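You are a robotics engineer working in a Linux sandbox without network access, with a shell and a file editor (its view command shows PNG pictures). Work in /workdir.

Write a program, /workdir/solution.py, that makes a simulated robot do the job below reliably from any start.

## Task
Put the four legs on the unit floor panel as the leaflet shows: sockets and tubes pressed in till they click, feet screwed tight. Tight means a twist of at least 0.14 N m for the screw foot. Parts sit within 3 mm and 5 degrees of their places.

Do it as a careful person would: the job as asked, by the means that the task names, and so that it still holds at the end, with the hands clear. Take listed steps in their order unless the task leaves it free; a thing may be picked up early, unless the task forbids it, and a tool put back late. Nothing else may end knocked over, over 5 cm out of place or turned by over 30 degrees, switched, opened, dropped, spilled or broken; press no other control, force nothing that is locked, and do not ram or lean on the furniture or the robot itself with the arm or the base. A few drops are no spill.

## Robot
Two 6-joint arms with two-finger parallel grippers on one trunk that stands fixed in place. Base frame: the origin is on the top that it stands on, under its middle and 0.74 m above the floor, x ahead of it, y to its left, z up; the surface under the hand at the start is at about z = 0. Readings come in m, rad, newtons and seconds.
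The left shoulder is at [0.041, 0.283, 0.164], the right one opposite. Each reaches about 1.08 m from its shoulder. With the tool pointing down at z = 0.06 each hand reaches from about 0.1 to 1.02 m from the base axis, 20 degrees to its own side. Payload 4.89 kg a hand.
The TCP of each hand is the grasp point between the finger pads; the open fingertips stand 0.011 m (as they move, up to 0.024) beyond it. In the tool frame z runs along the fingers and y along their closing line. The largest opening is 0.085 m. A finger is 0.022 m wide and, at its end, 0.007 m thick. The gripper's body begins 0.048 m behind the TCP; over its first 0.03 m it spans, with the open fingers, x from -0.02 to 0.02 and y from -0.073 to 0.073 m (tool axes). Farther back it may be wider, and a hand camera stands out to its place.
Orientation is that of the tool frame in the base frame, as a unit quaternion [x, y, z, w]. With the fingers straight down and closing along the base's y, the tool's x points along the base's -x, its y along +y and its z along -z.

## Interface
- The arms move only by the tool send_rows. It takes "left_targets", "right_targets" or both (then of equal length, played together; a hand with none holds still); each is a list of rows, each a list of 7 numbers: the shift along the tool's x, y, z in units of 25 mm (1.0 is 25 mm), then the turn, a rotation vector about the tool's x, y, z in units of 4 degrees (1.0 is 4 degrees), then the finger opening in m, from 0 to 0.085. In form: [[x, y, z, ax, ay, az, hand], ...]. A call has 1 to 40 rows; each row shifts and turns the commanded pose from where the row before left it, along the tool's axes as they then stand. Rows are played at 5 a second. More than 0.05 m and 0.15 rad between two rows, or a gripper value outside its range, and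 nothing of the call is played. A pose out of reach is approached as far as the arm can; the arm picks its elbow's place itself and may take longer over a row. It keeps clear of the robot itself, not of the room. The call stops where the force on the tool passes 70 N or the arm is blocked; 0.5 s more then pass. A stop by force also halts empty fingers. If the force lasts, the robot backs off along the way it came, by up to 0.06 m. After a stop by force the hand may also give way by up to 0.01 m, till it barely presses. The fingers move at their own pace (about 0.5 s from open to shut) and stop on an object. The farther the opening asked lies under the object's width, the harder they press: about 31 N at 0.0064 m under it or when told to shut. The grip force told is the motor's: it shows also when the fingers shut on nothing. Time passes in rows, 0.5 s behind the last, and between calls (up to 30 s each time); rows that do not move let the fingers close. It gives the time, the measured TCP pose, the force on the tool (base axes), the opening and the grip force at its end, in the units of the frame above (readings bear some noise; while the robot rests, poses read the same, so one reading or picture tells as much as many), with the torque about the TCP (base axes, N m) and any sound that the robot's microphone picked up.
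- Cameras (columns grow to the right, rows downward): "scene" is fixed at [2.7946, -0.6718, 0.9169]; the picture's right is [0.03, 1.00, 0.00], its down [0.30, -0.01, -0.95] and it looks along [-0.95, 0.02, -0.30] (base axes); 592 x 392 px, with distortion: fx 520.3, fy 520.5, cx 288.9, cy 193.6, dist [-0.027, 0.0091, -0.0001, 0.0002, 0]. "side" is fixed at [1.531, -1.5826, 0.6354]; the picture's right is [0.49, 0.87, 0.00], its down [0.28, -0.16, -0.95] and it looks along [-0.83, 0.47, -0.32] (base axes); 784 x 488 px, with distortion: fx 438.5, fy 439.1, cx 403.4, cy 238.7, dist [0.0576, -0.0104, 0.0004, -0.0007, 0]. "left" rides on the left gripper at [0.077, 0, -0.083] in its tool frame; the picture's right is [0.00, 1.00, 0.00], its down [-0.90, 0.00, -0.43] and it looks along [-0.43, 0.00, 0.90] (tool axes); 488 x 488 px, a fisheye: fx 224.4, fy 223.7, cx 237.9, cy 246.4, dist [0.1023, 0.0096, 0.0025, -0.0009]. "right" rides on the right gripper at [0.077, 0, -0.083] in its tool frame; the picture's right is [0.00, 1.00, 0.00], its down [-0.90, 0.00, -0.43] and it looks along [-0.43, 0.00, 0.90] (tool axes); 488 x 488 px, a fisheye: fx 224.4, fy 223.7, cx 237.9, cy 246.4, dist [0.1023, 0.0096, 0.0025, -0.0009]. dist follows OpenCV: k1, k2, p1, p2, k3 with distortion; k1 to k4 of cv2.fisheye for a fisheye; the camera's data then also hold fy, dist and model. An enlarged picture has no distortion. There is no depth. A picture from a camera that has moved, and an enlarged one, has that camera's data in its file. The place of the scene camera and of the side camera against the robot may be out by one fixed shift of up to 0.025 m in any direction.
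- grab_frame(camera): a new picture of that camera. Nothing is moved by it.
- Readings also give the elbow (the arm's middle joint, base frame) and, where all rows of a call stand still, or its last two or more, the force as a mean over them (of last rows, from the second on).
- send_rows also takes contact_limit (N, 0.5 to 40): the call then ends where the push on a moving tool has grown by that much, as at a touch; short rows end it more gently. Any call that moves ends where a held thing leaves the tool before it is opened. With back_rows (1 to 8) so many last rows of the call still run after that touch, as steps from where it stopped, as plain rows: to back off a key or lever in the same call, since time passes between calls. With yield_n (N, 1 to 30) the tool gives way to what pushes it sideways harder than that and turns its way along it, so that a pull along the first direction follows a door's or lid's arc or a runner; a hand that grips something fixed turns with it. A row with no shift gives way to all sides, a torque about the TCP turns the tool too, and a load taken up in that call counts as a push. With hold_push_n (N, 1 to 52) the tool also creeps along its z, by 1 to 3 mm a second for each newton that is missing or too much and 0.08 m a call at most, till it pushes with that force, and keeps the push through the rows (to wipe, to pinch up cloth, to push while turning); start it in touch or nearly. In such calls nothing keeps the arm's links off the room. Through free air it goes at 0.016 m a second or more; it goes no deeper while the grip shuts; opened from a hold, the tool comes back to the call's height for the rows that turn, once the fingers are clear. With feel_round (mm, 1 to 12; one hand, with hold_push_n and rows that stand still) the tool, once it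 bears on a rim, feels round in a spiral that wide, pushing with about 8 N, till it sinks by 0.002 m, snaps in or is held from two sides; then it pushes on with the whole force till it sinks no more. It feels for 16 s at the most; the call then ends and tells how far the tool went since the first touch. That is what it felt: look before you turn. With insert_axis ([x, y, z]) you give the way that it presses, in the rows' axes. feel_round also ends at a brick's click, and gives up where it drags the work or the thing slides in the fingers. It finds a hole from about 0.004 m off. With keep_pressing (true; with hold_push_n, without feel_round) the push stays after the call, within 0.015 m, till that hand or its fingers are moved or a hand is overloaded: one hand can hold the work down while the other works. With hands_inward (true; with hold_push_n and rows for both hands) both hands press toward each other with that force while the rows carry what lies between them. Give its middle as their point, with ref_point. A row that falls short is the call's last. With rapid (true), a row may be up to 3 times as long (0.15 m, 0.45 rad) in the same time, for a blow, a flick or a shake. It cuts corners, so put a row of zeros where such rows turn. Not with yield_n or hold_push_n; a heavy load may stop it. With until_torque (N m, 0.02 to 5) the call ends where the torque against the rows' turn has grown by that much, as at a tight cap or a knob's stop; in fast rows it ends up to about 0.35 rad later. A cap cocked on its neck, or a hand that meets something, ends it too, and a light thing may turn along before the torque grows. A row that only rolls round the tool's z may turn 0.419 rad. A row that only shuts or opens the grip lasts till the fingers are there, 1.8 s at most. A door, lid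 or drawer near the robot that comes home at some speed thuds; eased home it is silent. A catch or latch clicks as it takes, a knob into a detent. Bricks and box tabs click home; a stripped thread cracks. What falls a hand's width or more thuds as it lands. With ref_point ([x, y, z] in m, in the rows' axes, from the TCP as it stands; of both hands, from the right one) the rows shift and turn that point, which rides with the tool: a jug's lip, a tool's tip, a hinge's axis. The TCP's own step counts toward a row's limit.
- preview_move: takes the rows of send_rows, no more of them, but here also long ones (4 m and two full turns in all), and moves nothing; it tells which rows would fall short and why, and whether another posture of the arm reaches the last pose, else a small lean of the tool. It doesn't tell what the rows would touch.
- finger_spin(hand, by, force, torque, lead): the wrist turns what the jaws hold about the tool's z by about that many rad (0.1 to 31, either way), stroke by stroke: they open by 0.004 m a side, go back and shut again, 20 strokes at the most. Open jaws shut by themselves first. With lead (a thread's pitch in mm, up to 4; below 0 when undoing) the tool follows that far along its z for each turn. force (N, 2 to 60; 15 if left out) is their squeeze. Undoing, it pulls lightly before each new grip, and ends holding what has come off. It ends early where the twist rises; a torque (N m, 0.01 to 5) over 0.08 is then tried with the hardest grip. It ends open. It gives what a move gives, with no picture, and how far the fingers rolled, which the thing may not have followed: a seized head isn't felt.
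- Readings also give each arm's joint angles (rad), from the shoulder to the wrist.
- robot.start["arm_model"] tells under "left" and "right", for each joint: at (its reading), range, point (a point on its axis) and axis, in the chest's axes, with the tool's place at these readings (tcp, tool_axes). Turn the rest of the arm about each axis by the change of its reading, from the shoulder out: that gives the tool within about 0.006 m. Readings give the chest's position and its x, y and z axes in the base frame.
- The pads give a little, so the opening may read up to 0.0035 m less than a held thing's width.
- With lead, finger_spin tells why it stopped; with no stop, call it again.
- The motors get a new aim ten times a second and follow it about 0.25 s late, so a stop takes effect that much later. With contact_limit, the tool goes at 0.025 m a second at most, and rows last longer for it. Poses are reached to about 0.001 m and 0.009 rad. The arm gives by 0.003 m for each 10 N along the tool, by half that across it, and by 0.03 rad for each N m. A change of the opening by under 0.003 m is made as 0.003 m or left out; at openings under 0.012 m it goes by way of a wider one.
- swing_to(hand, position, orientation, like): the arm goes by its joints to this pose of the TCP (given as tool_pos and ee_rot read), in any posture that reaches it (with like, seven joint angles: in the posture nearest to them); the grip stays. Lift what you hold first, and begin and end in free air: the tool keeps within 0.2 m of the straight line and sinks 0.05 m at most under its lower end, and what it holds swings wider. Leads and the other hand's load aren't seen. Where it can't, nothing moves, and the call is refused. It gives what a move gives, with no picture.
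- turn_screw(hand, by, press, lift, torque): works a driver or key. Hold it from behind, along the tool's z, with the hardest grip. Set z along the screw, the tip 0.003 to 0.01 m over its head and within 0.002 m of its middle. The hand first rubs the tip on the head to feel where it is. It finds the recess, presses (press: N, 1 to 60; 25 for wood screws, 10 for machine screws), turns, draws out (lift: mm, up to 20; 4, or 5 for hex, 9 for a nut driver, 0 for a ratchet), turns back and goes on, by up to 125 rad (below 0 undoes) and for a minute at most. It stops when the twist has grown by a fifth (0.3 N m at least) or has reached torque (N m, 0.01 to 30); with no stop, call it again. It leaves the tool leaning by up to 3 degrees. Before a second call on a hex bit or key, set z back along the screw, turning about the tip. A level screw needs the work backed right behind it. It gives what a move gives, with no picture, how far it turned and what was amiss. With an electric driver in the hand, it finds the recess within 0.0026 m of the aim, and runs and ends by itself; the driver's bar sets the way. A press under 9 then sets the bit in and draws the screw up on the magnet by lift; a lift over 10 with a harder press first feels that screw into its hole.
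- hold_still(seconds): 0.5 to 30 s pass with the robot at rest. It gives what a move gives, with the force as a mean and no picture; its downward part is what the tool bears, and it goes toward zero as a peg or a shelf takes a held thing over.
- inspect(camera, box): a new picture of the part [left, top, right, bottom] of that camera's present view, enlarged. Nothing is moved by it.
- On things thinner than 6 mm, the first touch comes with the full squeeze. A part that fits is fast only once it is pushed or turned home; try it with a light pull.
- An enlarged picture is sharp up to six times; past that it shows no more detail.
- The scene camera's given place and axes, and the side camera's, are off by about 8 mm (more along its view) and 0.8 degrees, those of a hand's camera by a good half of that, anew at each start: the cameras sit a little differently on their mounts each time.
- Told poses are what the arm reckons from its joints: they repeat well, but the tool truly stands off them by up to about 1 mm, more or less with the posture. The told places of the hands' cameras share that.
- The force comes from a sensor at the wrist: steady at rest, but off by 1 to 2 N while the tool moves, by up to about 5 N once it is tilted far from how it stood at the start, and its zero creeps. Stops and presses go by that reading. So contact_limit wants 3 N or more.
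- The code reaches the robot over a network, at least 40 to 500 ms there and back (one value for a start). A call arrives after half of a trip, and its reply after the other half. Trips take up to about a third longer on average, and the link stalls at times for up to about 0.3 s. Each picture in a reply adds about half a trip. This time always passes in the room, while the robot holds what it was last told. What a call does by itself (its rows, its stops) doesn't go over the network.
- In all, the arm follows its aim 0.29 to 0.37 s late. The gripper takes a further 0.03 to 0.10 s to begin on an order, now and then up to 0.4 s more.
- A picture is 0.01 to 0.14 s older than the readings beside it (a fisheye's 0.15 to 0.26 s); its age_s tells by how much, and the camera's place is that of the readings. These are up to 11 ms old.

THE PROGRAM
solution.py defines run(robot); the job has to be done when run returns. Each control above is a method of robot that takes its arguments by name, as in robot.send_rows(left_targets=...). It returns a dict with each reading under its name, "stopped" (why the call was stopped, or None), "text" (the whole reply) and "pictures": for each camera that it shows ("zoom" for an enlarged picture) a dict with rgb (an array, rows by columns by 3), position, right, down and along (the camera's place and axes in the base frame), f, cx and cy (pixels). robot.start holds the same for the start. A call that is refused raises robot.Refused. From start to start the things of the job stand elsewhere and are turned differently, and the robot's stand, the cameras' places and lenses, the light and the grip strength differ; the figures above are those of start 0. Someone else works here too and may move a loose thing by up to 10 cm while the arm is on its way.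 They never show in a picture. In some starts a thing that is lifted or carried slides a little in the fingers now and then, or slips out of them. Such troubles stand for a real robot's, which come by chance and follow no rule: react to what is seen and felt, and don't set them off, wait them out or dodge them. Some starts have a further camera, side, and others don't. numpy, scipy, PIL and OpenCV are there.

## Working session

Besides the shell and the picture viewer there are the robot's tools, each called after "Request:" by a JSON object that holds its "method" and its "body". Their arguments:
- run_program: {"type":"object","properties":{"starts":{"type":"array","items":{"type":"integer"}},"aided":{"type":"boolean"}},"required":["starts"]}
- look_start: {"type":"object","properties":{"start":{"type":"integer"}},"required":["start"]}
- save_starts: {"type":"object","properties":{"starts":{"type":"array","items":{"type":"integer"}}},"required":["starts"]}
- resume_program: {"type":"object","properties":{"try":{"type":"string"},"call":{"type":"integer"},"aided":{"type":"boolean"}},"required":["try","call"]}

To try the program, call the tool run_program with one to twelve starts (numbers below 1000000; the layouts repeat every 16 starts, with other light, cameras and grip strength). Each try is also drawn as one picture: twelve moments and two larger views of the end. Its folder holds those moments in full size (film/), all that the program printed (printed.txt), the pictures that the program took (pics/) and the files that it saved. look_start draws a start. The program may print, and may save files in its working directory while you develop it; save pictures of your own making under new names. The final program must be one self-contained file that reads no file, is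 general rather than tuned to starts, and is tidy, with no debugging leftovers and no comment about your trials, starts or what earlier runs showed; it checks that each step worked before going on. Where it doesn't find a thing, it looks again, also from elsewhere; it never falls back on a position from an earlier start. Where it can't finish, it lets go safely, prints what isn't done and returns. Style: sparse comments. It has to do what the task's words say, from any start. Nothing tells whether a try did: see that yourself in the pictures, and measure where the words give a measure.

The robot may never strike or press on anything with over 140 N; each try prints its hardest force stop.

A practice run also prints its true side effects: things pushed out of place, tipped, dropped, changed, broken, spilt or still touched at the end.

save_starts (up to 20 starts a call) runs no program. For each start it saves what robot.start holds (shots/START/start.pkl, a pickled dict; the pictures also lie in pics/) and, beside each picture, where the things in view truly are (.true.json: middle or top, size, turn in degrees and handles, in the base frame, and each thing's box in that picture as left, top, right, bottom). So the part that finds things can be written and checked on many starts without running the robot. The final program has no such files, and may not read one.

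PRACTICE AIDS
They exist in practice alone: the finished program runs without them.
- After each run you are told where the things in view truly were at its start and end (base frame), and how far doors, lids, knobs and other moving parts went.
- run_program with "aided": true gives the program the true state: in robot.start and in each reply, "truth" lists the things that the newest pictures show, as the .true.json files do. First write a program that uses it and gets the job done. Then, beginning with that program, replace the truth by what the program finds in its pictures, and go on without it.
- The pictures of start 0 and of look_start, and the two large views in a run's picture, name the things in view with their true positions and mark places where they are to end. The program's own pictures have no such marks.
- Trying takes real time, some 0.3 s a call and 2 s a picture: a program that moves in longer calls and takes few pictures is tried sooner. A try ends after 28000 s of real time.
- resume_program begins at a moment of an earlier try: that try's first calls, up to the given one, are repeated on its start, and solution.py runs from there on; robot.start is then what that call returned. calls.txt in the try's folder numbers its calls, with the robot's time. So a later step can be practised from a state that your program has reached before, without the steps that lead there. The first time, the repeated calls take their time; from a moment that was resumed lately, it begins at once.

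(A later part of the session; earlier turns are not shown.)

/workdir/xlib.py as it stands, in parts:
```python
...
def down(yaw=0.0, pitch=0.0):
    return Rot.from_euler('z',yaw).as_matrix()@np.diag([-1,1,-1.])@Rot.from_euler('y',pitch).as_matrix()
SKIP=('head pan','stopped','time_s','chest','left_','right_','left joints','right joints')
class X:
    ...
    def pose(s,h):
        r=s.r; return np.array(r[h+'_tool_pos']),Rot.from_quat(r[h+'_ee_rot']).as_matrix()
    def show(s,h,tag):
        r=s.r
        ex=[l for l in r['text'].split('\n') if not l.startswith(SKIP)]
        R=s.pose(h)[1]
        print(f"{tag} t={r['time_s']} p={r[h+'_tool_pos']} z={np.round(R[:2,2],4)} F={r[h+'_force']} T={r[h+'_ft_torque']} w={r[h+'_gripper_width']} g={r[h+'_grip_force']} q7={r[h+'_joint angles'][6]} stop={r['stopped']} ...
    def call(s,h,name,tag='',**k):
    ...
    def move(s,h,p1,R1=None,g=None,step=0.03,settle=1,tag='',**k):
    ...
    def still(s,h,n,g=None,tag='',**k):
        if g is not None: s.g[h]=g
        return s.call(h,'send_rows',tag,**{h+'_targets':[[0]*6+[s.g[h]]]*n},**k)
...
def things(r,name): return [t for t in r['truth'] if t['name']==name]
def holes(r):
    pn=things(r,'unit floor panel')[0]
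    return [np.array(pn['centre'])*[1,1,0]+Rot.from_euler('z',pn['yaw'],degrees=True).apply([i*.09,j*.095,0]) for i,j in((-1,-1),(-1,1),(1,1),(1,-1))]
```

```bash
cd /workdir; cat $(ls -d runs/*|tail -1)/printed.txt | sed -e 's/stop=None//' -e 's/z=\[[^]]*\]//' -e "s/('leg socket'.*//" | cut -c1-260
```

```text
send_rows  t=115.7 p=[0.6441, 0.1809, 0.1571]  F=[-0.5, 0.1, 2.8] T=[0.01, 0.03, 0.0] w=0.054 g=44.6 q7=0.963  []
send_rows roll 3.80 t=119.3 p=[0.6425, 0.1806, 0.1547]  F=[-4.4, 0.6, 3.1] T=[-0.02, -0.08, 0.03] w=0.054 g=43.8 q7=-2.84  []
send_rows  t=121.4 p=[0.6424, 0.1806, 0.1547]  F=[0.0, 0.1, 0.2] T=[-0.02, -0.01, 0.0] w=0.0664 g=0.1 q7=-2.84  []
send_rows roll -5.70 t=125.5 p=[0.6438, 0.1808, 0.1534]  F=[-0.2, -0.3, 0.3] T=[0.04, -0.06, 0.0] w=0.0664 g=0.1 q7=2.864  []
send_rows  t=127.1 p=[0.6438, 0.1808, 0.1539]  F=[0.0, -0.2, 0.0] T=[0.03, -0.02, -0.02] w=0.0528 g=44.0 q7=2.862  []
send_rows roll 5.70 t=132.3 p=[0.6438, 0.1808, 0.1501]  F=[-0.2, -0.4, 3.0] T=[0.0, -0.04, 0.02] w=0.0528 g=44.7 q7=-2.84  []
[('unit floor panel', [0.513, 0.18, 0.009], 134.0, 0), ('leg tube', [0.643, 0.18, 0.074], 134.0, 0), ('screw foot', [0.643, 0.18, 0.122], -50.0, 0), 
send_rows  t=134.6 p=[0.644, 0.1806, 0.1492]  F=[-0.1, -0.4, 0.3] T=[0.06, -0.03, 0.0] w=0.0664 g=0.0 q7=-2.84  []
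send_rows roll -5.70 t=138.6 p=[0.644, 0.1807, 0.149]  F=[0.2, 0.0, 0.0] T=[-0.01, 0.02, 0.0] w=0.0664 g=0.1 q7=2.864  []
send_rows  t=140.8 p=[0.644, 0.1808, 0.1494]  F=[0.0, 0.3, 0.0] T=[-0.05, -0.01, 0.0] w=0.054 g=45.1 q7=2.861  []
send_rows roll 5.70 t=145.6 p=[0.6438, 0.181, 0.1458]  F=[-0.1, 0.1, 2.9] T=[-0.02, -0.02, 0.04] w=0.054 g=44.6 q7=-2.845  []
[('unit floor panel', [0.513, 0.18, 0.009], 134.0, 0), ('leg tube', [0.643, 0.18, 0.074], 134.0, 0), ('screw foot', [0.643, 0.18, 0.119], -17.0, 0), 
send_rows  t=147.8 p=[0.6437, 0.181, 0.1444]  F=[0.1, 0.0, 0.3] T=[0.0, -0.01, 0.01] w=0.066 g=0.0 q7=-2.84  []
send_rows roll -5.70 t=151.9 p=[0.6436, 0.1809, 0.1441]  F=[0.0, -0.2, 0.2] T=[0.03, -0.02, 0.01] w=0.066 g=0.1 q7=2.861  []
send_rows  t=154.2 p=[0.6437, 0.181, 0.1447]  F=[0.0, -0.5, 0.3] T=[0.05, -0.03, 0.0] w=0.0532 g=45.0 q7=2.861  []
send_rows roll 2.40 t=156.4 p=[0.6437, 0.1808, 0.1431]  F=[-0.7, 0.2, 0.4] T=[-0.01, -0.03, 0.03] w=0.0532 g=44.1 q7=0.457  []
[('unit floor panel', [0.513, 0.18, 0.009], 134.0, 0), ('leg tube', [0.643, 0.18, 0.074], 134.0, 0), ('screw foot', [0.643, 0.18, 0.117], -154.0, 0), 
send_rows roll 1.50 t=164.8 p=[0.6438, 0.1806, 0.1426]  F=[-0.4, -0.1, 0.3] T=[0.04, 0.01, -0.05] w=0.0532 g=44.8 q7=-0.337 stop=stopped in row 22 (left hand): the torque grew by the amount asked; the commanded pose is now the measured one []
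[('unit floor panel', [0.513, 0.18, 0.009], 134.0, 0), ('leg tube', [0.644, 0.18, 0.074], 134.0, 0), ('screw foot', [0.644, 0.18, 0.117], 160.0, 0), 
send_rows roll 0.04 t=166.7 p=[0.6438, 0.1806, 0.1426]  F=[0.0, -0.6, 0.3] T=[0.07, 0.01, 0.08] w=0.0532 g=44.5 q7=-0.372  []
hold_still  t=168.1 p=[0.6438, 0.1806, 0.1426]  F=[-0.1, -0.3, 0.4] T=[0.04, -0.02, 0.07] w=0.0532 g=44.9 q7=-0.372  []
send_rows roll 0.04 t=169.3 p=[0.6437, 0.1807, 0.1427]  F=[-0.2, 0.0, 0.1] T=[-0.03, -0.03, 0.08] w=0.0532 g=44.8 q7=-0.405  []
hold_still  t=170.7 p=[0.6437, 0.1807, 0.1427]  F=[-0.3, -0.2, 0.0] T=[0.01, -0.05, 0.08] w=0.0532 g=44.0 q7=-0.407  []
send_rows roll 0.04 t=171.9 p=[0.6437, 0.1807, 0.1427]  F=[-0.3, 0.1, 0.2] T=[-0.03, -0.05, 0.12] w=0.0532 g=44.8 q7=-0.442  []
hold_still  t=173.3 p=[0.6437, 0.1807, 0.1427]  F=[-0.2, -0.1, 0.4] T=[0.0, -0.04, 0.1] w=0.0532 g=43.6 q7=-0.442  []
[('unit floor panel', [0.513, 0.18, 0.009], 134.0, 0), ('leg tube', [0.644, 0.18, 0.074], 134.0, 0), ('screw foot', [0.644, 0.18, 0.117], 154.0, 0), 
send_rows roll 0.04 t=175.2 p=[0.6437, 0.1807, 0.1427]  F=[-0.1, 0.0, 0.2] T=[-0.02, -0.02, 0.14] w=0.0532 g=44.4 q7=-0.473  []
hold_still  t=176.6 p=[0.6437, 0.1807, 0.1427]  F=[-0.1, -0.2, 0.5] T=[0.01, -0.02, 0.12] w=0.0532 g=43.6 q7=-0.473  []
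send_rows roll 0.04 t=177.8 p=[0.6437, 0.1807, 0.1427]  F=[-0.1, 0.2, 0.3] T=[-0.05, -0.02, 0.16] w=0.0532 g=44.8 q7=-0.511  []
hold_still  t=179.2 p=[0.6437, 0.1807, 0.1427]  F=[-0.1, -0.1, 0.2] T=[-0.01, -0.01, 0.15] w=0.0532 g=44.2 q7=-0.511  []
send_rows roll 0.04 t=180.4 p=[0.6437, 0.1807, 0.1427]  F=[-0.4, -0.2, 0.3] T=[0.0, -0.06, 0.18] w=0.0532 g=44.5 q7=-0.543  []
hold_still  t=181.8 p=[0.6437, 0.1807, 0.1427]  F=[-0.2, -0.2, -0.2] T=[0.0, -0.05, 0.15] w=0.0532 g=44.2 q7=-0.543  []
[('unit floor panel', [0.513, 0.18, 0.009], 134.0, 0), ('leg tube', [0.644, 0.18, 0.074], 134.0, 0), ('screw foot', [0.644, 0.18, 0.116], 148.0, 0), 
send_rows roll 0.04 t=183.7 p=[0.6437, 0.1807, 0.1426]  F=[-0.1, -0.1, 0.0] T=[-0.02, -0.02, 0.19] w=0.0532 g=44.8 q7=-0.579  []
hold_still  t=185.1 p=[0.6437, 0.1807, 0.1426]  F=[0.3, -0.2, -0.2] T=[0.01, 0.04, 0.18] w=0.0532 g=44.7 q7=-0.579  []
send_rows roll 0.04 t=186.3 p=[0.6437, 0.1807, 0.1426]  F=[-0.3, -0.1, 0.2] T=[-0.01, -0.05, 0.2] w=0.0532 g=44.6 q7=-0.611  []
hold_still  t=187.7 p=[0.6437, 0.1807, 0.1426]  F=[-0.2, -0.3, 0.1] T=[0.02, -0.04, 0.2] w=0.0532 g=44.2 q7=-0.613  []
send_rows roll 0.04 t=189.0 p=[0.6437, 0.1807, 0.1426]  F=[0.1, -0.2, 0.1] T=[0.01, 0.01, 0.23] w=0.0532 g=44.5 q7=-0.642  []
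hold_still  t=190.3 p=[0.6437, 0.1807, 0.1426]  F=[0.2, -0.2, 0.1] T=[0.02, 0.02, 0.22] w=0.0532 g=44.6 q7=-0.644  []
[('unit floor panel', [0.513, 0.18, 0.009], 134.0, 0), ('leg tube', [0.644, 0.18, 0.074], 134.0, 0), ('screw foot', [0.644, 0.18, 0.116], 143.0, 0), 
send_rows roll 0.04 t=192.3 p=[0.6437, 0.1807, 0.1426]  F=[0.3, -0.2, 0.3] T=[0.0, 0.05, 0.23] w=0.0532 g=44.8 q7=-0.684  []
hold_still  t=193.8 p=[0.6437, 0.1807, 0.1426]  F=[0.7, -0.4, 0.2] T=[0.04, 0.09, 0.2] w=0.0532 g=44.0 q7=-0.684  []
send_rows roll 0.04 t=195.0 p=[0.6437, 0.1807, 0.1425]  F=[0.2, -0.4, 0.1] T=[0.03, 0.02, 0.24] w=0.0532 g=44.3 q7=-0.716  []
hold_still  t=196.4 p=[0.6437, 0.1807, 0.1425]  F=[0.2, -0.4, 0.2] T=[0.04, 0.03, 0.25] w=0.0532 g=44.3 q7=-0.716  []
send_rows roll 0.04 t=197.7 p=[0.6437, 0.1807, 0.1425]  F=[0.2, -0.5, 0.3] T=[0.05, 0.01, 0.25] w=0.0532 g=44.5 q7=-0.752  []
hold_still  t=199.1 p=[0.6437, 0.1807, 0.1425]  F=[0.2, -0.6, -0.3] T=[0.06, 0.02, 0.2] w=0.0532 g=44.3 q7=-0.754  []
[('unit floor panel', [0.513, 0.18, 0.009], 134.0, 0), ('leg tube', [0.644, 0.18, 0.074], 134.0, 0), ('screw foot', [0.644, 0.18, 0.116], 137.0, 0), 
send_rows roll 0.04 t=201.0 p=[0.6437, 0.1807, 0.1425]  F=[-0.3, -0.3, 0.0] T=[0.01, -0.04, 0.25] w=0.0532 g=44.8 q7=-0.787  []
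hold_still  t=202.3 p=[0.6437, 0.1807, 0.1425]  F=[-0.1, -0.5, -0.2] T=[0.04, -0.04, 0.25] w=0.0532 g=44.6 q7=-0.787  []
send_rows roll 0.04 t=203.6 p=[0.6435, 0.1803, 0.1425]  F=[-0.9, -2.1, 0.3] T=[0.05, 0.03, 0.61] w=0.0532 g=43.9 q7=-0.812  []
hold_still  t=205.0 p=[0.6435, 0.1804, 0.1425]  F=[-1.4, -2.5, 0.3] T=[0.05, -0.02, 0.58] w=0.0532 g=44.4 q7=-0.815  []
```

```bash
cd /workdir; cat > e3.py <<'EOF'
def run(robot):
    x=X(robot);r=robot.start;Z=np.array([0,0,1.])
    quiet=x.show
    def show(h,tag):
        r=x.r;ex=[l for l in r['text'].split('\n') if not l.startswith(SKIP)]
        if ex or (r['stopped'] and 'as much as was asked' not in r['stopped'] and 'torque grew' not in r['stopped']): quiet(h,tag)
    x.show=show
    W={}
    def see(h,rr=None):
        rr=rr or robot.grab_frame(camera=h)
        for t in rr['truth']:
            if 'yaw' not in t: continue
            L=W.setdefault(t['name'],[])
            d=[np.linalg.norm(np.subtract(t['centre'],u['centre'])) for u in L]
            if d and min(d)<0.004: L[int(np.argmin(d))]=t
            else:
                L.append(t)
                if rr is not robot.start and np.linalg.norm(np.subtract(t['centre'],x.pose(h)[0]))>0.05: print('   NEW',t['name'],t['centre'],t['yaw'],t['tilt'],'t',rr['time_s'])
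        return rr
    see('left',r)
    park={'left':[0.35,0.68,0.4],'right':[0.4,-0.55,0.4]}
    for h in park:
        x.move(h,x.pose(h)[0]*[1,1,0]+0.4*Z)
        x.move(h,park[h])
    parts={n:[np.array(t['centre'])*[1,1,0] for t in things(r,n)] for n in('leg socket','leg tube','screw foot')}
    print('grip',[len(v) for v in parts.values()])
    h='left'
    for name,zg,op,zin in(('leg socket',0.053,0.062,0.06),('leg tube',0.083,0.06,0.125),('screw foot',0.068,0.075,0.19)):
        for k,P in enumerate(parts[name]):
            far=np.hypot(P[0]-.06,P[1]-.42)>0.86
            R=down(np.radians(45))
            if far: R=down(np.radians(-25),-0.3)
            x.move(h,x.pose(h)[0]*[1,1,0]+0.25*Z,g=op)
            x.move(h,P+0.25*Z-[.1*far,0,0],R)
            x.move(h,P+0.17*Z,R)
            rr=see(h)
            t=min(things(rr,name),key=lambda t:np.linalg.norm(t['centre'][:2]-P[:2]))
            Q=np.array(t['centre'])*[1,1,0]
            if np.linalg.norm(Q-P)>0.003: print('MOVED',name,P,t)
            P=Q;x.move(h,P+(zg+.04)*Z,R)
            x.move(h,P+zg*Z,R,step=0.01,contact_limit=8)
            x.still(h,2,g=0.0)
            p0,R0=x.pose(h);rel0=R0.T@(np.array(t['centre'])-p0)
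            w,g=x.r[h+'_gripper_width'],x.r[h+'_grip_force']
            x.move(h,P+0.25*Z-[.1*far,0,0],R,step=0.02)
            hole=holes({'truth':W['unit floor panel'][-1:]})[k]
            x.move(h,hole+(zin+.06)*Z+0.0,R) if name!='leg socket' else (x.move(h,hole+.25*Z,R),x.move(h,hole+.12*Z,R))
            rr=see(h);p,R1=x.pose(h)
            t=min(things(rr,name),key=lambda t:np.linalg.norm(t['centre']-p))
            rel=R1.T@(t['centre']-p)
            print(name,k,'w',w,x.r[h+'_gripper_width'],'g',g,'slip',np.round((rel-rel0)*1000,1),'tilt',t['tilt'],'t',rr['time_s'])
            if np.linalg.norm(rel-rel0)>0.03:
                print('LOST',things(rr,name));x.still(h,2,g=0.08);continue
            hole=holes({'truth':W['unit floor panel'][-1:]})[k]
            off=(p-t['centre'])*[1,1,0]
            x.move(h,hole+off+(zin+.012)*Z,R)
            x.move(h,hole+off+(zin-.05)*Z,R,step=0.003,contact_limit=5,settle=0)
            z0=x.pose(h)[0][2]
            ax=list(R.T@-Z)
            if name!='screw foot':
                for f in (24,30):
                    x.still(h,8,hold_push_n=f,insert_axis=ax,tag=f'{f} z0={z0}')
                    if 'snap' in x.r['text']: break
                else: print('NO SNAP',z0,x.pose(h)[0])
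            x.still(h,2,g=op)
            x.move(h,x.pose(h)[0]*[1,1,0]+0.25*Z)
    x.move(h,park[h],down())
EOF
cat xlib.py e3.py > solution.py
```

```text
(no output)
```

Request:
{"method": "run_program", "body": {"starts": [13,29,45,61,77,93,15,31,47,63,79,95], "aided": true}}

```text
start 13: the program crashed; ended at 21 s after 8 calls; force stops 0; side effects: none; picture: runs/008_start13/film.png
truly, at the start (base frame, m): unit floor panel middle [0.513, 0.179, 0.009], turned 134.0 degrees; leg socket middle [0.728, -0.082, 0.032], turned 138.0 degrees; leg tube middle [0.856, 0.058, 0.059], turned 138.0 degrees; screw foot middle [0.305, 0.331, 0.037], turned 134.0 degrees; leg socket middle [0.654, -0.015, 0.032], turned 138.0 degrees; leg tube middle [0.441, 0.464, 0.059], turned 134.0 degrees; screw foot middle [0.236, 0.403, 0.037], turned 134.0 degrees; leg socket middle [0.79, -0.014, 0.032], turned 138.0 degrees; leg tube middle [0.782, 0.126, 0.059], turned 138.0 degrees; screw foot middle [0.371, 0.395, 0.037], turned 134.0 degrees; leg socket middle [0.716, 0.053, 0.032], turned 138.0 degrees; leg tube middle [0.372, 0.535, 0.059], turned 134.0 degrees; screw foot middle [0.301, 0.467, 0.037], turned 134.0 degrees; unit floor leaflet middle [0.302, -0.075, 0.133], turned 140.0 degrees
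truly, at the end (base frame, m): unit floor panel middle [0.513, 0.179, 0.009], turned 134.0 degrees; leg socket middle [0.728, -0.082, 0.032], turned 138.0 degrees; leg tube middle [0.856, 0.058, 0.059], turned 138.0 degrees; screw foot middle [0.305, 0.331, 0.037], turned 134.0 degrees; leg socket middle [0.654, -0.015, 0.032], turned 138.0 degrees; leg tube middle [0.441, 0.464, 0.059], turned 134.0 degrees; screw foot middle [0.236, 0.403, 0.037], turned 134.0 degrees; leg socket middle [0.79, -0.014, 0.032], turned 138.0 degrees; leg tube middle [0.782, 0.126, 0.059], turned 138.0 degrees; screw foot middle [0.371, 0.395, 0.037], turned 134.0 degrees; leg socket middle [0.716, 0.053, 0.032], turned 138.0 degrees; leg tube middle [0.372, 0.535, 0.059], turned 134.0 degrees; screw foot middle [0.301, 0.467, 0.037], turned 134.0 degrees; unit floor parts board middle [0.758, 0.026, 0.013], turned 138.0 degrees; unit floor leaflet middle [0.302, -0.075, 0.133], turned 140.0 degrees
grip [4, 4, 4]
Traceback (most recent call last):
  File "solution.py", line 76, in run
    rr=see(h)
  File "solution.py", line 58, in see
    if rr is not robot.start and np.linalg.norm(np.subtract(t['centre'],x.pose(h)[0]))>0.05: print('   NEW',t['name'],t['centre'],t['yaw'],t['tilt'],'t',rr['time_s'])
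                                                                                                                                                         ~~^^^^^^^^^^
KeyError: 'time_s'

start 29: the program crashed; ended at 17 s after 8 calls; force stops 0; side effects: none; picture: runs/008_start29/film.png
truly, at the start (base frame, m): unit floor panel middle [0.513, 0.179, 0.009], turned 134.0 degrees; leg socket middle [0.728, -0.082, 0.032], turned 138.0 degrees; leg tube middle [0.856, 0.058, 0.059], turned 138.0 degrees; screw foot middle [0.305, 0.331, 0.037], turned 134.0 degrees; leg socket middle [0.654, -0.015, 0.032], turned 138.0 degrees; leg tube middle [0.441, 0.464, 0.059], turned 134.0 degrees; screw foot middle [0.236, 0.403, 0.037], turned 134.0 degrees; leg socket middle [0.79, -0.014, 0.032], turned 138.0 degrees; leg tube middle [0.782, 0.126, 0.059], turned 138.0 degrees; screw foot middle [0.371, 0.395, 0.037], turned 134.0 degrees; leg socket middle [0.716, 0.053, 0.032], turned 138.0 degrees; leg tube middle [0.372, 0.535, 0.059], turned 134.0 degrees; screw foot middle [0.301, 0.467, 0.037], turned 134.0 degrees; unit floor leaflet middle [0.302, -0.075, 0.133], turned 140.0 degrees
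truly, at the end (base frame, m): unit floor panel middle [0.513, 0.179, 0.009], turned 134.0 degrees; leg socket middle [0.728, -0.082, 0.032], turned 138.0 degrees; leg tube middle [0.856, 0.058, 0.059], turned 138.0 degrees; screw foot middle [0.305, 0.331, 0.037], turned 134.0 degrees; leg socket middle [0.654, -0.015, 0.032], turned 138.0 degrees; leg tube middle [0.441, 0.464, 0.059], turned 134.0 degrees; screw foot middle [0.236, 0.403, 0.037], turned 134.0 degrees; leg socket middle [0.79, -0.014, 0.032], turned 138.0 degrees; leg tube middle [0.782, 0.126, 0.059], turned 138.0 degrees; screw foot middle [0.371, 0.395, 0.037], turned 134.0 degrees; leg socket middle [0.716, 0.053, 0.032], turned 138.0 degrees; leg tube middle [0.372, 0.535, 0.059], turned 134.0 degrees; screw foot middle [0.301, 0.467, 0.037], turned 134.0 degrees; unit floor parts board middle [0.758, 0.026, 0.013], turned 138.0 degrees; unit floor leaflet middle [0.302, -0.075, 0.133], turned 140.0 degrees
grip [4, 4, 4]
Traceback (most recent call last):
  File "solution.py", line 76, in run
    rr=see(h)
  File "solution.py", line 58, in see
    if rr is not robot.start and np.linalg.norm(np.subtract(t['centre'],x.pose(h)[0]))>0.05: print('   NEW',t['name'],t['centre'],t['yaw'],t['tilt'],'t',rr['time_s'])
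                                                                                                                                                         ~~^^^^^^^^^^
KeyError: 'time_s'

start 45: the program crashed; ended at 17 s after 8 calls; force stops 0; side effects: none; picture: runs/008_start45/film.png
truly, at the start (base frame, m): unit floor panel middle [0.513, 0.179, 0.009], turned 134.0 degrees; leg socket middle [0.728, -0.082, 0.032], turned 138.0 degrees; leg tube middle [0.856, 0.058, 0.059], turned 138.0 degrees; screw foot middle [0.305, 0.331, 0.037], turned 134.0 degrees; leg socket middle [0.654, -0.015, 0.032], turned 138.0 degrees; leg tube middle [0.441, 0.464, 0.059], turned 134.0 degrees; screw foot middle [0.236, 0.403, 0.037], turned 134.0 degrees; leg socket middle [0.79, -0.014, 0.032], turned 138.0 degrees; leg tube middle [0.782, 0.126, 0.059], turned 138.0 degrees; screw foot middle [0.371, 0.395, 0.037], turned 134.0 degrees; leg socket middle [0.716, 0.053, 0.032], turned 138.0 degrees; leg tube middle [0.372, 0.535, 0.059], turned 134.0 degrees; screw foot middle [0.301, 0.467, 0.037], turned 134.0 degrees
truly, at the end (base frame, m): unit floor panel middle [0.513, 0.179, 0.009], turned 134.0 degrees; leg socket middle [0.728, -0.082, 0.032], turned 138.0 degrees; leg tube middle [0.856, 0.058, 0.059], turned 138.0 degrees; screw foot middle [0.305, 0.331, 0.037], turned 134.0 degrees; leg socket middle [0.654, -0.015, 0.032], turned 138.0 degrees; leg tube middle [0.441, 0.464, 0.059], turned 134.0 degrees; screw foot middle [0.236, 0.403, 0.037], turned 134.0 degrees; leg socket middle [0.79, -0.014, 0.032], turned 138.0 degrees; leg tube middle [0.782, 0.126, 0.059], turned 138.0 degrees; screw foot middle [0.371,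 0.395, 0.037], turned 134.0 degrees; leg socket middle [0.716, 0.053, 0.032], turned 138.0 degrees; leg tube middle [0.372, 0.535, 0.059], turned 134.0 degrees; screw foot middle [0.301, 0.467, 0.037], turned 134.0 degrees; unit floor parts board middle [0.758, 0.026, 0.013], turned 138.0 degrees; unit floor leaflet middle [0.302, -0.075, 0.133], turned 140.0 degrees
grip [4, 4, 4]
Traceback (most recent call last):
  File "solution.py", line 76, in run
    rr=see(h)
  File "solution.py", line 58, in see
    if rr is not robot.start and np.linalg.norm(np.subtract(t['centre'],x.pose(h)[0]))>0.05: print('   NEW',t['name'],t['centre'],t['yaw'],t['tilt'],'t',rr['time_s'])
                                                                                                                                                         ~~^^^^^^^^^^
KeyError: 'time_s'

start 61: the program crashed; ended at 18 s after 8 calls; force stops 0; side effects: none; picture: runs/008_start61/film.png
truly, at the start (base frame, m): unit floor panel middle [0.513, 0.179, 0.009], turned 134.0 degrees; leg socket middle [0.728, -0.082, 0.032], turned 138.0 degrees; leg tube middle [0.856, 0.058, 0.059], turned 138.0 degrees; screw foot middle [0.305, 0.331, 0.037], turned 134.0 degrees; leg socket middle [0.654, -0.015, 0.032], turned 138.0 degrees; leg tube middle [0.441, 0.464, 0.059], turned 134.0 degrees; screw foot middle [0.236, 0.403, 0.037], turned 134.0 degrees; leg socket middle [0.79, -0.014, 0.032], turned 138.0 degrees; leg tube middle [0.782, 0.126, 0.059], turned 138.0 degrees; screw foot middle [0.371, 0.395, 0.037], turned 134.0 degrees; leg socket middle [0.716, 0.053, 0.032], turned 138.0 degrees; leg tube middle [0.372, 0.535, 0.059], turned 134.0 degrees; screw foot middle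 [0.301, 0.467, 0.037], turned 134.0 degrees; unit floor parts board middle [0.342, 0.437, 0.023], turned 134.0 degrees
truly, at the end (base frame, m): unit floor panel middle [0.513, 0.179, 0.009], turned 134.0 degrees; leg socket middle [0.728, -0.082, 0.032], turned 138.0 degrees; leg tube middle [0.856, 0.058, 0.059], turned 138.0 degrees; screw foot middle [0.305, 0.331, 0.037], turned 134.0 degrees; leg socket middle [0.654, -0.015, 0.032], turned 138.0 degrees; leg tube middle [0.441, 0.464, 0.059], turned 134.0 degrees; screw foot middle [0.236, 0.403, 0.037], turned 134.0 degrees; leg socket middle [0.79, -0.014, 0.032], turned 138.0 degrees; leg tube middle [0.782, 0.126, 0.059], turned 138.0 degrees; screw foot middle [0.371, 0.395, 0.037], turned 134.0 degrees; leg socket middle [0.716, 0.053, 0.032], turned 138.0 degrees; leg tube middle [0.372, 0.535, 0.059], turned 134.0 degrees; screw foot middle [0.301, 0.467, 0.037], turned 134.0 degrees; unit floor parts board middle [0.758, 0.026, 0.013], turned 138.0 degrees; unit floor leaflet middle [0.302, -0.075, 0.133], turned 140.0 degrees
grip [4, 4, 4]
Traceback (most recent call last):
  File "solution.py", line 76, in run
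    rr=see(h)
  File "solution.py", line 58, in see
    if rr is not robot.start and np.linalg.norm(np.subtract(t['centre'],x.pose(h)[0]))>0.05: print('   NEW',t['name'],t['centre'],t['yaw'],t['tilt'],'t',rr['time_s'])
                                                                                                                                                         ~~^^^^^^^^^^
KeyError: 'time_s'

start 77: the program crashed; ended at 19 s after 8 calls; force stops 0; side effects: none; picture: runs/008_start77/film.png
truly, at the start (base frame, m): unit floor panel middle [0.513, 0.179, 0.009], turned 134.0 degrees; leg socket middle [0.728, -0.082, 0.032], turned 138.0 degrees; leg tube middle [0.856, 0.058, 0.059], turned 138.0 degrees; screw foot middle [0.305, 0.331, 0.037], turned 134.0 degrees; leg socket middle [0.654, -0.015, 0.032], turned 138.0 degrees; leg tube middle [0.441, 0.464, 0.059], turned 134.0 degrees; screw foot middle [0.236, 0.403, 0.037], turned 134.0 degrees; leg socket middle [0.79, -0.014, 0.032], turned 138.0 degrees; leg tube middle [0.782, 0.126, 0.059], turned 138.0 degrees; screw foot middle [0.371, 0.395, 0.037], turned 134.0 degrees; leg socket middle [0.716, 0.053, 0.032], turned 138.0 degrees; leg tube middle [0.372, 0.535, 0.059], turned 134.0 degrees; screw foot middle [0.301, 0.467, 0.037], turned 134.0 degrees; unit floor parts board middle [0.342, 0.437, 0.023], turned 134.0 degrees; unit floor leaflet middle [0.302, -0.075, 0.133], turned 140.0 degrees
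truly, at the end (base frame, m): unit floor panel middle [0.513, 0.179, 0.009], turned 134.0 degrees; leg socket middle [0.728, -0.082, 0.032], turned 138.0 degrees; leg tube middle [0.856, 0.058, 0.059], turned 138.0 degrees; screw foot middle [0.305, 0.331, 0.037], turned 134.0 degrees; leg socket middle [0.654, -0.015, 0.032], turned 138.0 degrees; leg tube middle [0.441, 0.464, 0.059], turned 134.0 degrees; screw foot middle [0.236, 0.403, 0.037], turned 134.0 degrees; leg socket middle [0.79, -0.014, 0.032], turned 138.0 degrees; leg tube middle [0.782, 0.126, 0.059], turned 138.0 degrees; screw foot middle [0.371, 0.395, 0.037], turned 134.0 degrees; leg socket middle [0.716, 0.053, 0.032], turned 138.0 degrees; leg tube middle [0.372, 0.535, 0.059], turned 134.0 degrees; screw foot middle [0.301, 0.467, 0.037], turned 134.0 degrees; unit floor parts board middle [0.758, 0.026, 0.013], turned 138.0 degrees; unit floor leaflet middle [0.302, -0.075, 0.133], turned 140.0 degrees
grip [4, 4, 4]
Traceback (most recent call last):
  File "solution.py", line 76, in run
    rr=see(h)
  File "solution.py", line 58, in see
    if rr is not robot.start and np.linalg.norm(np.subtract(t['centre'],x.pose(h)[0]))>0.05: print('   NEW',t['name'],t['centre'],t['yaw'],t['tilt'],'t',rr['time_s'])
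                                                                                                                                                         ~~^^^^^^^^^^
KeyError: 'time_s'

start 93: the program crashed; ended at 18 s after 8 calls; force stops 0; side effects: none; picture: runs/008_start93/film.png
truly, at the start (base frame, m): unit floor panel middle [0.513, 0.179, 0.009], turned 134.0 degrees; leg socket middle [0.728, -0.082, 0.032], turned 138.0 degrees; leg tube middle [0.856, 0.058, 0.059], turned 138.0 degrees; screw foot middle [0.305, 0.331, 0.037], turned 134.0 degrees; leg socket middle [0.654, -0.014, 0.032], turned 138.0 degrees; leg tube middle [0.441, 0.464, 0.059], turned 134.0 degrees; screw foot middle [0.236, 0.403, 0.037], turned 134.0 degrees; leg socket middle [0.79, -0.014, 0.032], turned 138.0 degrees; leg tube middle [0.782, 0.126, 0.059], turned 138.0 degrees; screw foot middle [0.371, 0.395, 0.037], turned 134.0 degrees; leg socket middle [0.716, 0.053, 0.032], turned 138.0 degrees; leg tube middle [0.372, 0.535, 0.059], turned 134.0 degrees; screw foot middle [0.301, 0.467, 0.037], turned 134.0 degrees; unit floor parts board middle [0.342, 0.437, 0.023], turned 134.0 degrees
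truly, at the end (base frame, m): unit floor panel middle [0.513, 0.179, 0.009], turned 134.0 degrees; leg socket middle [0.728, -0.082, 0.032], turned 138.0 degrees; leg tube middle [0.856, 0.058, 0.059], turned 138.0 degrees; screw foot middle [0.305, 0.331, 0.037], turned 134.0 degrees; leg socket middle [0.654, -0.014, 0.032], turned 138.0 degrees; leg tube middle [0.441, 0.464, 0.059], turned 134.0 degrees; screw foot middle [0.236, 0.403, 0.037], turned 134.0 degrees; leg socket middle [0.79, -0.014, 0.032], turned 138.0 degrees; leg tube middle [0.782, 0.126, 0.059], turned 138.0 degrees; screw foot middle [0.371, 0.395, 0.037], turned 134.0 degrees; leg socket middle [0.716, 0.053, 0.032], turned 138.0 degrees; leg tube middle [0.372, 0.535, 0.059], turned 134.0 degrees; screw foot middle [0.301, 0.467, 0.037], turned 134.0 degrees; unit floor parts board middle [0.758, 0.026, 0.013], turned 138.0 degrees; unit floor leaflet middle [0.302, -0.075, 0.133], turned 140.0 degrees
grip [4, 4, 4]
Traceback (most recent call last):
  File "solution.py", line 76, in run
    rr=see(h)
  File "solution.py", line 58, in see
    if rr is not robot.start and np.linalg.norm(np.subtract(t['centre'],x.pose(h)[0]))>0.05: print('   NEW',t['name'],t['centre'],t['yaw'],t['tilt'],'t',rr['time_s'])
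                                                                                                                                                         ~~^^^^^^^^^^
KeyError: 'time_s'

start 15: the program crashed; ended at 21 s after 8 calls; force stops 0; side effects: none; picture: runs/008_start15/film.png
truly, at the start (base frame, m): unit floor panel middle [0.532, 0.145, 0.009], turned 140.0 degrees; leg socket middle [0.731, -0.153, 0.032], turned 139.0 degrees; leg tube middle [0.857, -0.011, 0.059], turned 139.0 degrees; screw foot middle [0.289, 0.285, 0.037], turned 135.0 degrees; leg socket middle [0.656, -0.087, 0.032], turned 139.0 degrees; leg tube middle [0.423, 0.42, 0.059], turned 135.0 degrees; screw foot middle [0.218, 0.356, 0.037], turned 135.0 degrees; leg socket middle [0.792, -0.084, 0.032], turned 139.0 degrees; leg tube middle [0.782, 0.056, 0.059], turned 139.0 degrees; screw foot middle [0.354, 0.351, 0.037], turned 135.0 degrees; leg socket middle [0.717, -0.018, 0.032], turned 139.0 degrees; leg tube middle [0.352, 0.491, 0.059], turned 135.0 degrees; screw foot middle [0.283, 0.421, 0.037], turned 135.0 degrees; unit floor parts board middle [0.324, 0.392, 0.023], turned 135.0 degrees; unit floor leaflet middle [0.351, -0.135, 0.133], turned 153.0 degrees
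truly, at the end (base frame, m): unit floor panel middle [0.532, 0.145, 0.009], turned 140.0 degrees; leg socket middle [0.731, -0.153, 0.032], turned 139.0 degrees; leg tube middle [0.857, -0.011, 0.059], turned 139.0 degrees; screw foot middle [0.289, 0.285, 0.037], turned 135.0 degrees; leg socket middle [0.656, -0.087, 0.032], turned 139.0 degrees; leg tube middle [0.423, 0.42, 0.059], turned 135.0 degrees; screw foot middle [0.218, 0.356, 0.037], turned 135.0 degrees; leg socket middle [0.792, -0.084, 0.032], turned 139.0 degrees; leg tube middle [0.782, 0.056, 0.059], turned 139.0 degrees; screw foot middle [0.354, 0.351, 0.037], turned 135.0 degrees; leg socket middle [0.717, -0.018, 0.032], turned 139.0 degrees; leg tube middle [0.352, 0.491, 0.059], turned 135.0 degrees; screw foot middle [0.283, 0.421, 0.037], turned 135.0 degrees; unit floor parts board middle [0.759, -0.045, 0.013], turned 139.0 degrees; unit floor leaflet middle [0.351, -0.135, 0.133], turned 153.0 degrees
grip [4, 4, 4]
Traceback (most recent call last):
  File "solution.py", line 76, in run
    rr=see(h)
  File "solution.py", line 58, in see
    if rr is not robot.start and np.linalg.norm(np.subtract(t['centre'],x.pose(h)[0]))>0.05: print('   NEW',t['name'],t['centre'],t['yaw'],t['tilt'],'t',rr['time_s'])
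                                                                                                                                                         ~~^^^^^^^^^^
KeyError: 'time_s'

start 31: the program crashed; ended at 35 s after 15 calls; force stops 0; side effects: uf socket0 is still touched; picture: runs/008_start31/film.png
truly, at the start (base frame, m): unit floor panel middle [0.532, 0.145, 0.009], turned 140.0 degrees; leg socket middle [0.731, -0.153, 0.032], turned 139.0 degrees; leg tube middle [0.857, -0.011, 0.059], turned 139.0 degrees; screw foot middle [0.289, 0.285, 0.037], turned 135.0 degrees; leg socket middle [0.656, -0.087, 0.032], turned 139.0 degrees; leg tube middle [0.423, 0.42, 0.059], turned 135.0 degrees; screw foot middle [0.218, 0.356, 0.037], turned 135.0 degrees; leg socket middle [0.792, -0.084, 0.032], turned 139.0 degrees; leg tube middle [0.782, 0.056, 0.059], turned 139.0 degrees; screw foot middle [0.354, 0.351, 0.037], turned 135.0 degrees; leg socket middle [0.717, -0.018, 0.032], turned 139.0 degrees; leg tube middle [0.352, 0.491, 0.059], turned 135.0 degrees; screw foot middle [0.283, 0.421, 0.037], turned 135.0 degrees; unit floor leaflet middle [0.351, -0.135, 0.133], turned 153.0 degrees; unit floor parts board middle [0.759, -0.045, 0.013], turned 139.0 degrees
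truly, at the end (base frame, m): unit floor panel middle [0.532, 0.145, 0.009], turned 140.0 degrees; leg socket middle [0.663, 0.16, 0.099], turned 138.0 degrees; leg tube middle [0.855, -0.011, 0.059], turned 138.0 degrees; screw foot middle [0.289, 0.285, 0.037], turned 135.0 degrees; leg socket middle [0.653, -0.086, 0.032], turned 138.0 degrees; leg tube middle [0.423, 0.42, 0.059], turned 135.0 degrees; screw foot middle [0.218, 0.356, 0.037], turned 135.0 degrees; leg socket middle [0.789, -0.084, 0.032], turned 138.0 degrees; leg tube middle [0.78, 0.056, 0.059], turned 138.0 degrees; screw foot middle [0.354, 0.351, 0.037], turned 135.0 degrees; leg socket middle [0.715, -0.017, 0.032], turned 138.0 degrees; leg tube middle [0.352, 0.491, 0.059], turned 135.0 degrees; screw foot middle [0.283, 0.421, 0.037], turned 135.0 degrees; unit floor parts board middle [0.757, -0.045, 0.013], turned 138.0 degrees; unit floor leaflet middle [0.351, -0.135, 0.133], turned 153.0 degrees; unit floor parts board middle [0.324, 0.392, 0.023], turned 135.0 degrees
grip [4, 4, 4]
Traceback (most recent call last):
  File "solution.py", line 88, in run
    rr=see(h);p,R1=x.pose(h)
  File "solution.py", line 58, in see
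    if rr is not robot.start and np.linalg.norm(np.subtract(t['centre'],x.pose(h)[0]))>0.05: print('   NEW',t['name'],t['centre'],t['yaw'],t['tilt'],'t',rr['time_s'])
                                                                                                                                                         ~~^^^^^^^^^^
KeyError: 'time_s'

start 47: the program crashed; ended at 19 s after 8 calls; force stops 0; side effects: none; picture: runs/008_start47/film.png
truly, at the start (base frame, m): unit floor panel middle [0.532, 0.145, 0.009], turned 140.0 degrees; leg socket middle [0.731, -0.153, 0.032], turned 139.0 degrees; leg tube middle [0.857, -0.011, 0.059], turned 139.0 degrees; screw foot middle [0.289, 0.285, 0.037], turned 135.0 degrees; leg socket middle [0.656, -0.087, 0.032], turned 139.0 degrees; leg tube middle [0.423, 0.42, 0.059], turned 135.0 degrees; screw foot middle [0.218, 0.356, 0.037], turned 135.0 degrees; leg socket middle [0.792, -0.084, 0.032], turned 139.0 degrees; leg tube middle [0.782, 0.056, 0.059], turned 139.0 degrees; screw foot middle [0.354, 0.351, 0.037], turned 135.0 degrees; leg socket middle [0.717, -0.018, 0.032], turned 139.0 degrees; leg tube middle [0.352, 0.491, 0.059], turned 135.0 degrees; screw foot middle [0.283, 0.421, 0.037], turned 135.0 degrees; unit floor parts board middle [0.324, 0.392, 0.023], turned 135.0 degrees; unit floor leaflet middle [0.351, -0.135, 0.133], turned 153.0 degrees
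truly, at the end (base frame, m): unit floor panel middle [0.532, 0.145, 0.009], turned 140.0 degrees; leg socket middle [0.731, -0.153, 0.032], turned 139.0 degrees; leg tube middle [0.857, -0.011, 0.059], turned 139.0 degrees; screw foot middle [0.289, 0.285, 0.037], turned 135.0 degrees; leg socket middle [0.656, -0.087, 0.032], turned 139.0 degrees; leg tube middle [0.423, 0.42, 0.059], turned 135.0 degrees; screw foot middle [0.218, 0.356, 0.037], turned 135.0 degrees; leg socket middle [0.792, -0.084, 0.032], turned 139.0 degrees; leg tube middle [0.782, 0.056, 0.059], turned 139.0 degrees; screw foot middle [0.354, 0.351, 0.037], turned 135.0 degrees; leg socket middle [0.717, -0.018, 0.032], turned 139.0 degrees; leg tube middle [0.352, 0.491, 0.059], turned 135.0 degrees; screw foot middle [0.283, 0.421, 0.037], turned 135.0 degrees; unit floor parts board middle [0.759, -0.045, 0.013], turned 139.0 degrees; unit floor leaflet middle [0.351, -0.135, 0.133], turned 153.0 degrees
grip [4, 4, 4]
Traceback (most recent call last):
  File "solution.py", line 76, in run
    rr=see(h)
  File "solution.py", line 58, in see
    if rr is not robot.start and np.linalg.norm(np.subtract(t['centre'],x.pose(h)[0]))>0.05: print('   NEW',t['name'],t['centre'],t['yaw'],t['tilt'],'t',rr['time_s'])
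                                                                                                                                                         ~~^^^^^^^^^^
KeyError: 'time_s'

start 63: the program crashed; ended at 22 s after 8 calls; force stops 0; side effects: none; picture: runs/008_start63/film.png
truly, at the start (base frame, m): unit floor panel middle [0.532, 0.145, 0.009], turned 140.0 degrees; leg socket middle [0.731, -0.153, 0.032], turned 139.0 degrees; leg tube middle [0.857, -0.011, 0.059], turned 139.0 degrees; screw foot middle [0.289, 0.285, 0.037], turned 135.0 degrees; leg socket middle [0.656, -0.087, 0.032], turned 139.0 degrees; leg tube middle [0.423, 0.42, 0.059], turned 135.0 degrees; screw foot middle [0.218, 0.356, 0.037], turned 135.0 degrees; leg socket middle [0.792, -0.084, 0.032], turned 139.0 degrees; leg tube middle [0.782, 0.056, 0.059], turned 139.0 degrees; screw foot middle [0.354, 0.351, 0.037], turned 135.0 degrees; leg socket middle [0.717, -0.018, 0.032], turned 139.0 degrees; leg tube middle [0.352, 0.491, 0.059], turned 135.0 degrees; screw foot middle [0.283, 0.421, 0.037], turned 135.0 degrees; unit floor leaflet middle [0.351, -0.135, 0.133], turned 153.0 degrees
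truly, at the end (base frame, m): unit floor panel middle [0.532, 0.145, 0.009], turned 140.0 degrees; leg socket middle [0.731, -0.153, 0.032], turned 139.0 degrees; leg tube middle [0.857, -0.011, 0.059], turned 139.0 degrees; screw foot middle [0.289, 0.285, 0.037], turned 135.0 degrees; leg socket middle [0.656, -0.087, 0.032], turned 139.0 degrees; leg tube middle [0.423, 0.42, 0.059], turned 135.0 degrees; screw foot middle [0.218, 0.356, 0.037], turned 135.0 degrees; leg socket middle [0.792, -0.084, 0.032], turned 139.0 degrees; leg tube middle [0.782, 0.056, 0.059], turned 139.0 degrees; screw foot middle [0.354, 0.351, 0.037], turned 135.0 degrees; leg socket middle [0.717, -0.018, 0.032], turned 139.0 degrees; leg tube middle [0.352, 0.491, 0.059], turned 135.0 degrees; screw foot middle [0.283, 0.421, 0.037], turned 135.0 degrees; unit floor parts board middle [0.759, -0.045, 0.013], turned 139.0 degrees; unit floor leaflet middle [0.351, -0.135, 0.133], turned 153.0 degrees
grip [4, 4, 4]
Traceback (most recent call last):
  File "solution.py", line 76, in run
    rr=see(h)
  File "solution.py", line 58, in see
    if rr is not robot.start and np.linalg.norm(np.subtract(t['centre'],x.pose(h)[0]))>0.05: print('   NEW',t['name'],t['centre'],t['yaw'],t['tilt'],'t',rr['time_s'])
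                                                                                                                                                         ~~^^^^^^^^^^
KeyError: 'time_s'

start 79: the program crashed; ended at 36 s after 15 calls; force stops 0; side effects: uf socket0 is still touched; picture: runs/008_start79/film.png
truly, at the start (base frame, m): unit floor panel middle [0.532, 0.145, 0.009], turned 140.0 degrees; leg socket middle [0.731, -0.153, 0.032], turned 139.0 degrees; leg tube middle [0.857, -0.011, 0.059], turned 139.0 degrees; screw foot middle [0.289, 0.285, 0.037], turned 135.0 degrees; leg socket middle [0.656, -0.087, 0.032], turned 139.0 degrees; leg tube middle [0.423, 0.42, 0.059], turned 135.0 degrees; screw foot middle [0.218, 0.356, 0.037], turned 135.0 degrees; leg socket middle [0.792, -0.084, 0.032], turned 139.0 degrees; leg tube middle [0.782, 0.056, 0.059], turned 139.0 degrees; screw foot middle [0.354, 0.351, 0.037], turned 135.0 degrees; leg socket middle [0.717, -0.018, 0.032], turned 139.0 degrees; leg tube middle [0.352, 0.491, 0.059], turned 135.0 degrees; screw foot middle [0.283, 0.421, 0.037], turned 135.0 degrees; unit floor leaflet middle [0.351, -0.135, 0.133], turned 153.0 degrees; unit floor parts board middle [0.324, 0.392, 0.023], turned 135.0 degrees; unit floor parts board middle [0.759, -0.045, 0.013], turned 139.0 degrees
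truly, at the end (base frame, m): unit floor panel middle [0.532, 0.145, 0.009], turned 140.0 degrees; leg socket middle [0.663, 0.16, 0.098], turned 139.0 degrees; leg tube middle [0.855, -0.011, 0.059], turned 138.0 degrees; screw foot middle [0.289, 0.285, 0.037], turned 135.0 degrees; leg socket middle [0.653, -0.085, 0.032], turned 138.0 degrees; leg tube middle [0.423, 0.42, 0.059], turned 135.0 degrees; screw foot middle [0.218, 0.356, 0.037], turned 135.0 degrees; leg socket middle [0.789, -0.084, 0.032], turned 138.0 degrees; leg tube middle [0.78, 0.056, 0.059], turned 138.0 degrees; screw foot middle [0.354, 0.351, 0.037], turned 135.0 degrees; leg socket middle [0.715, -0.017, 0.032], turned 138.0 degrees; leg tube middle [0.352, 0.491, 0.059], turned 135.0 degrees; screw foot middle [0.283, 0.421, 0.037], turned 135.0 degrees; unit floor parts board middle [0.757, -0.044, 0.013], turned 138.0 degrees; unit floor leaflet middle [0.351, -0.135, 0.133], turned 153.0 degrees; unit floor parts board middle [0.324, 0.392, 0.023], turned 135.0 degrees
grip [4, 4, 4]
Traceback (most recent call last):
  File "solution.py", line 91, in run
    print(name,k,'w',w,x.r[h+'_gripper_width'],'g',g,'slip',np.round((rel-rel0)*1000,1),'tilt',t['tilt'],'t',rr['time_s'])
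                                                                                                             ~~^^^^^^^^^^
KeyError: 'time_s'

start 95: the program crashed; ended at 19 s after 8 calls; force stops 0; side effects: none; picture: runs/008_start95/film.png
truly, at the start (base frame, m): unit floor panel middle [0.532, 0.145, 0.009], turned 140.0 degrees; leg socket middle [0.731, -0.153, 0.032], turned 139.0 degrees; leg tube middle [0.857, -0.011, 0.059], turned 139.0 degrees; screw foot middle [0.289, 0.285, 0.037], turned 135.0 degrees; leg socket middle [0.656, -0.087, 0.032], turned 139.0 degrees; leg tube middle [0.423, 0.42, 0.059], turned 135.0 degrees; screw foot middle [0.218, 0.356, 0.037], turned 135.0 degrees; leg socket middle [0.792, -0.084, 0.032], turned 139.0 degrees; leg tube middle [0.782, 0.056, 0.059], turned 139.0 degrees; screw foot middle [0.354, 0.351, 0.037], turned 135.0 degrees; leg socket middle [0.717, -0.018, 0.032], turned 139.0 degrees; leg tube middle [0.352, 0.491, 0.059], turned 135.0 degrees; screw foot middle [0.283, 0.421, 0.037], turned 135.0 degrees; unit floor leaflet middle [0.351, -0.135, 0.133], turned 153.0 degrees
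truly, at the end (base frame, m): unit floor panel middle [0.532, 0.145, 0.009], turned 140.0 degrees; leg socket middle [0.731, -0.153, 0.032], turned 139.0 degrees; leg tube middle [0.857, -0.011, 0.059], turned 139.0 degrees; screw foot middle [0.289, 0.285, 0.037], turned 135.0 degrees; leg socket middle [0.656, -0.087, 0.032], turned 139.0 degrees; leg tube middle [0.423, 0.42, 0.059], turned 135.0 degrees; screw foot middle [0.218, 0.356, 0.037], turned 135.0 degrees; leg socket middle [0.792, -0.084, 0.032], turned 139.0 degrees; leg tube middle [0.782, 0.056, 0.059], turned 139.0 degrees; screw foot middle [0.354, 0.351, 0.037], turned 135.0 degrees; leg socket middle [0.717, -0.018, 0.032], turned 139.0 degrees; leg tube middle [0.352, 0.491, 0.059], turned 135.0 degrees; screw foot middle [0.283, 0.421, 0.037], turned 135.0 degrees; unit floor parts board middle [0.759, -0.045, 0.013], turned 139.0 degrees; unit floor leaflet middle [0.351, -0.135, 0.133], turned 153.0 degrees
grip [4, 4, 4]
Traceback (most recent call last):
  File "solution.py", line 76, in run
    rr=see(h)
  File "solution.py", line 58, in see
    if rr is not robot.start and np.linalg.norm(np.subtract(t['centre'],x.pose(h)[0]))>0.05: print('   NEW',t['name'],t['centre'],t['yaw'],t['tilt'],'t',rr['time_s'])
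                                                                                                                                                         ~~^^^^^^^^^^
KeyError: 'time_s'
```

```bash
cd /workdir; sed -i "s/rr\['time_s'\]/x.r['time_s']/" e3.py; cat xlib.py e3.py > solution.py
```

```text
(no output)
```

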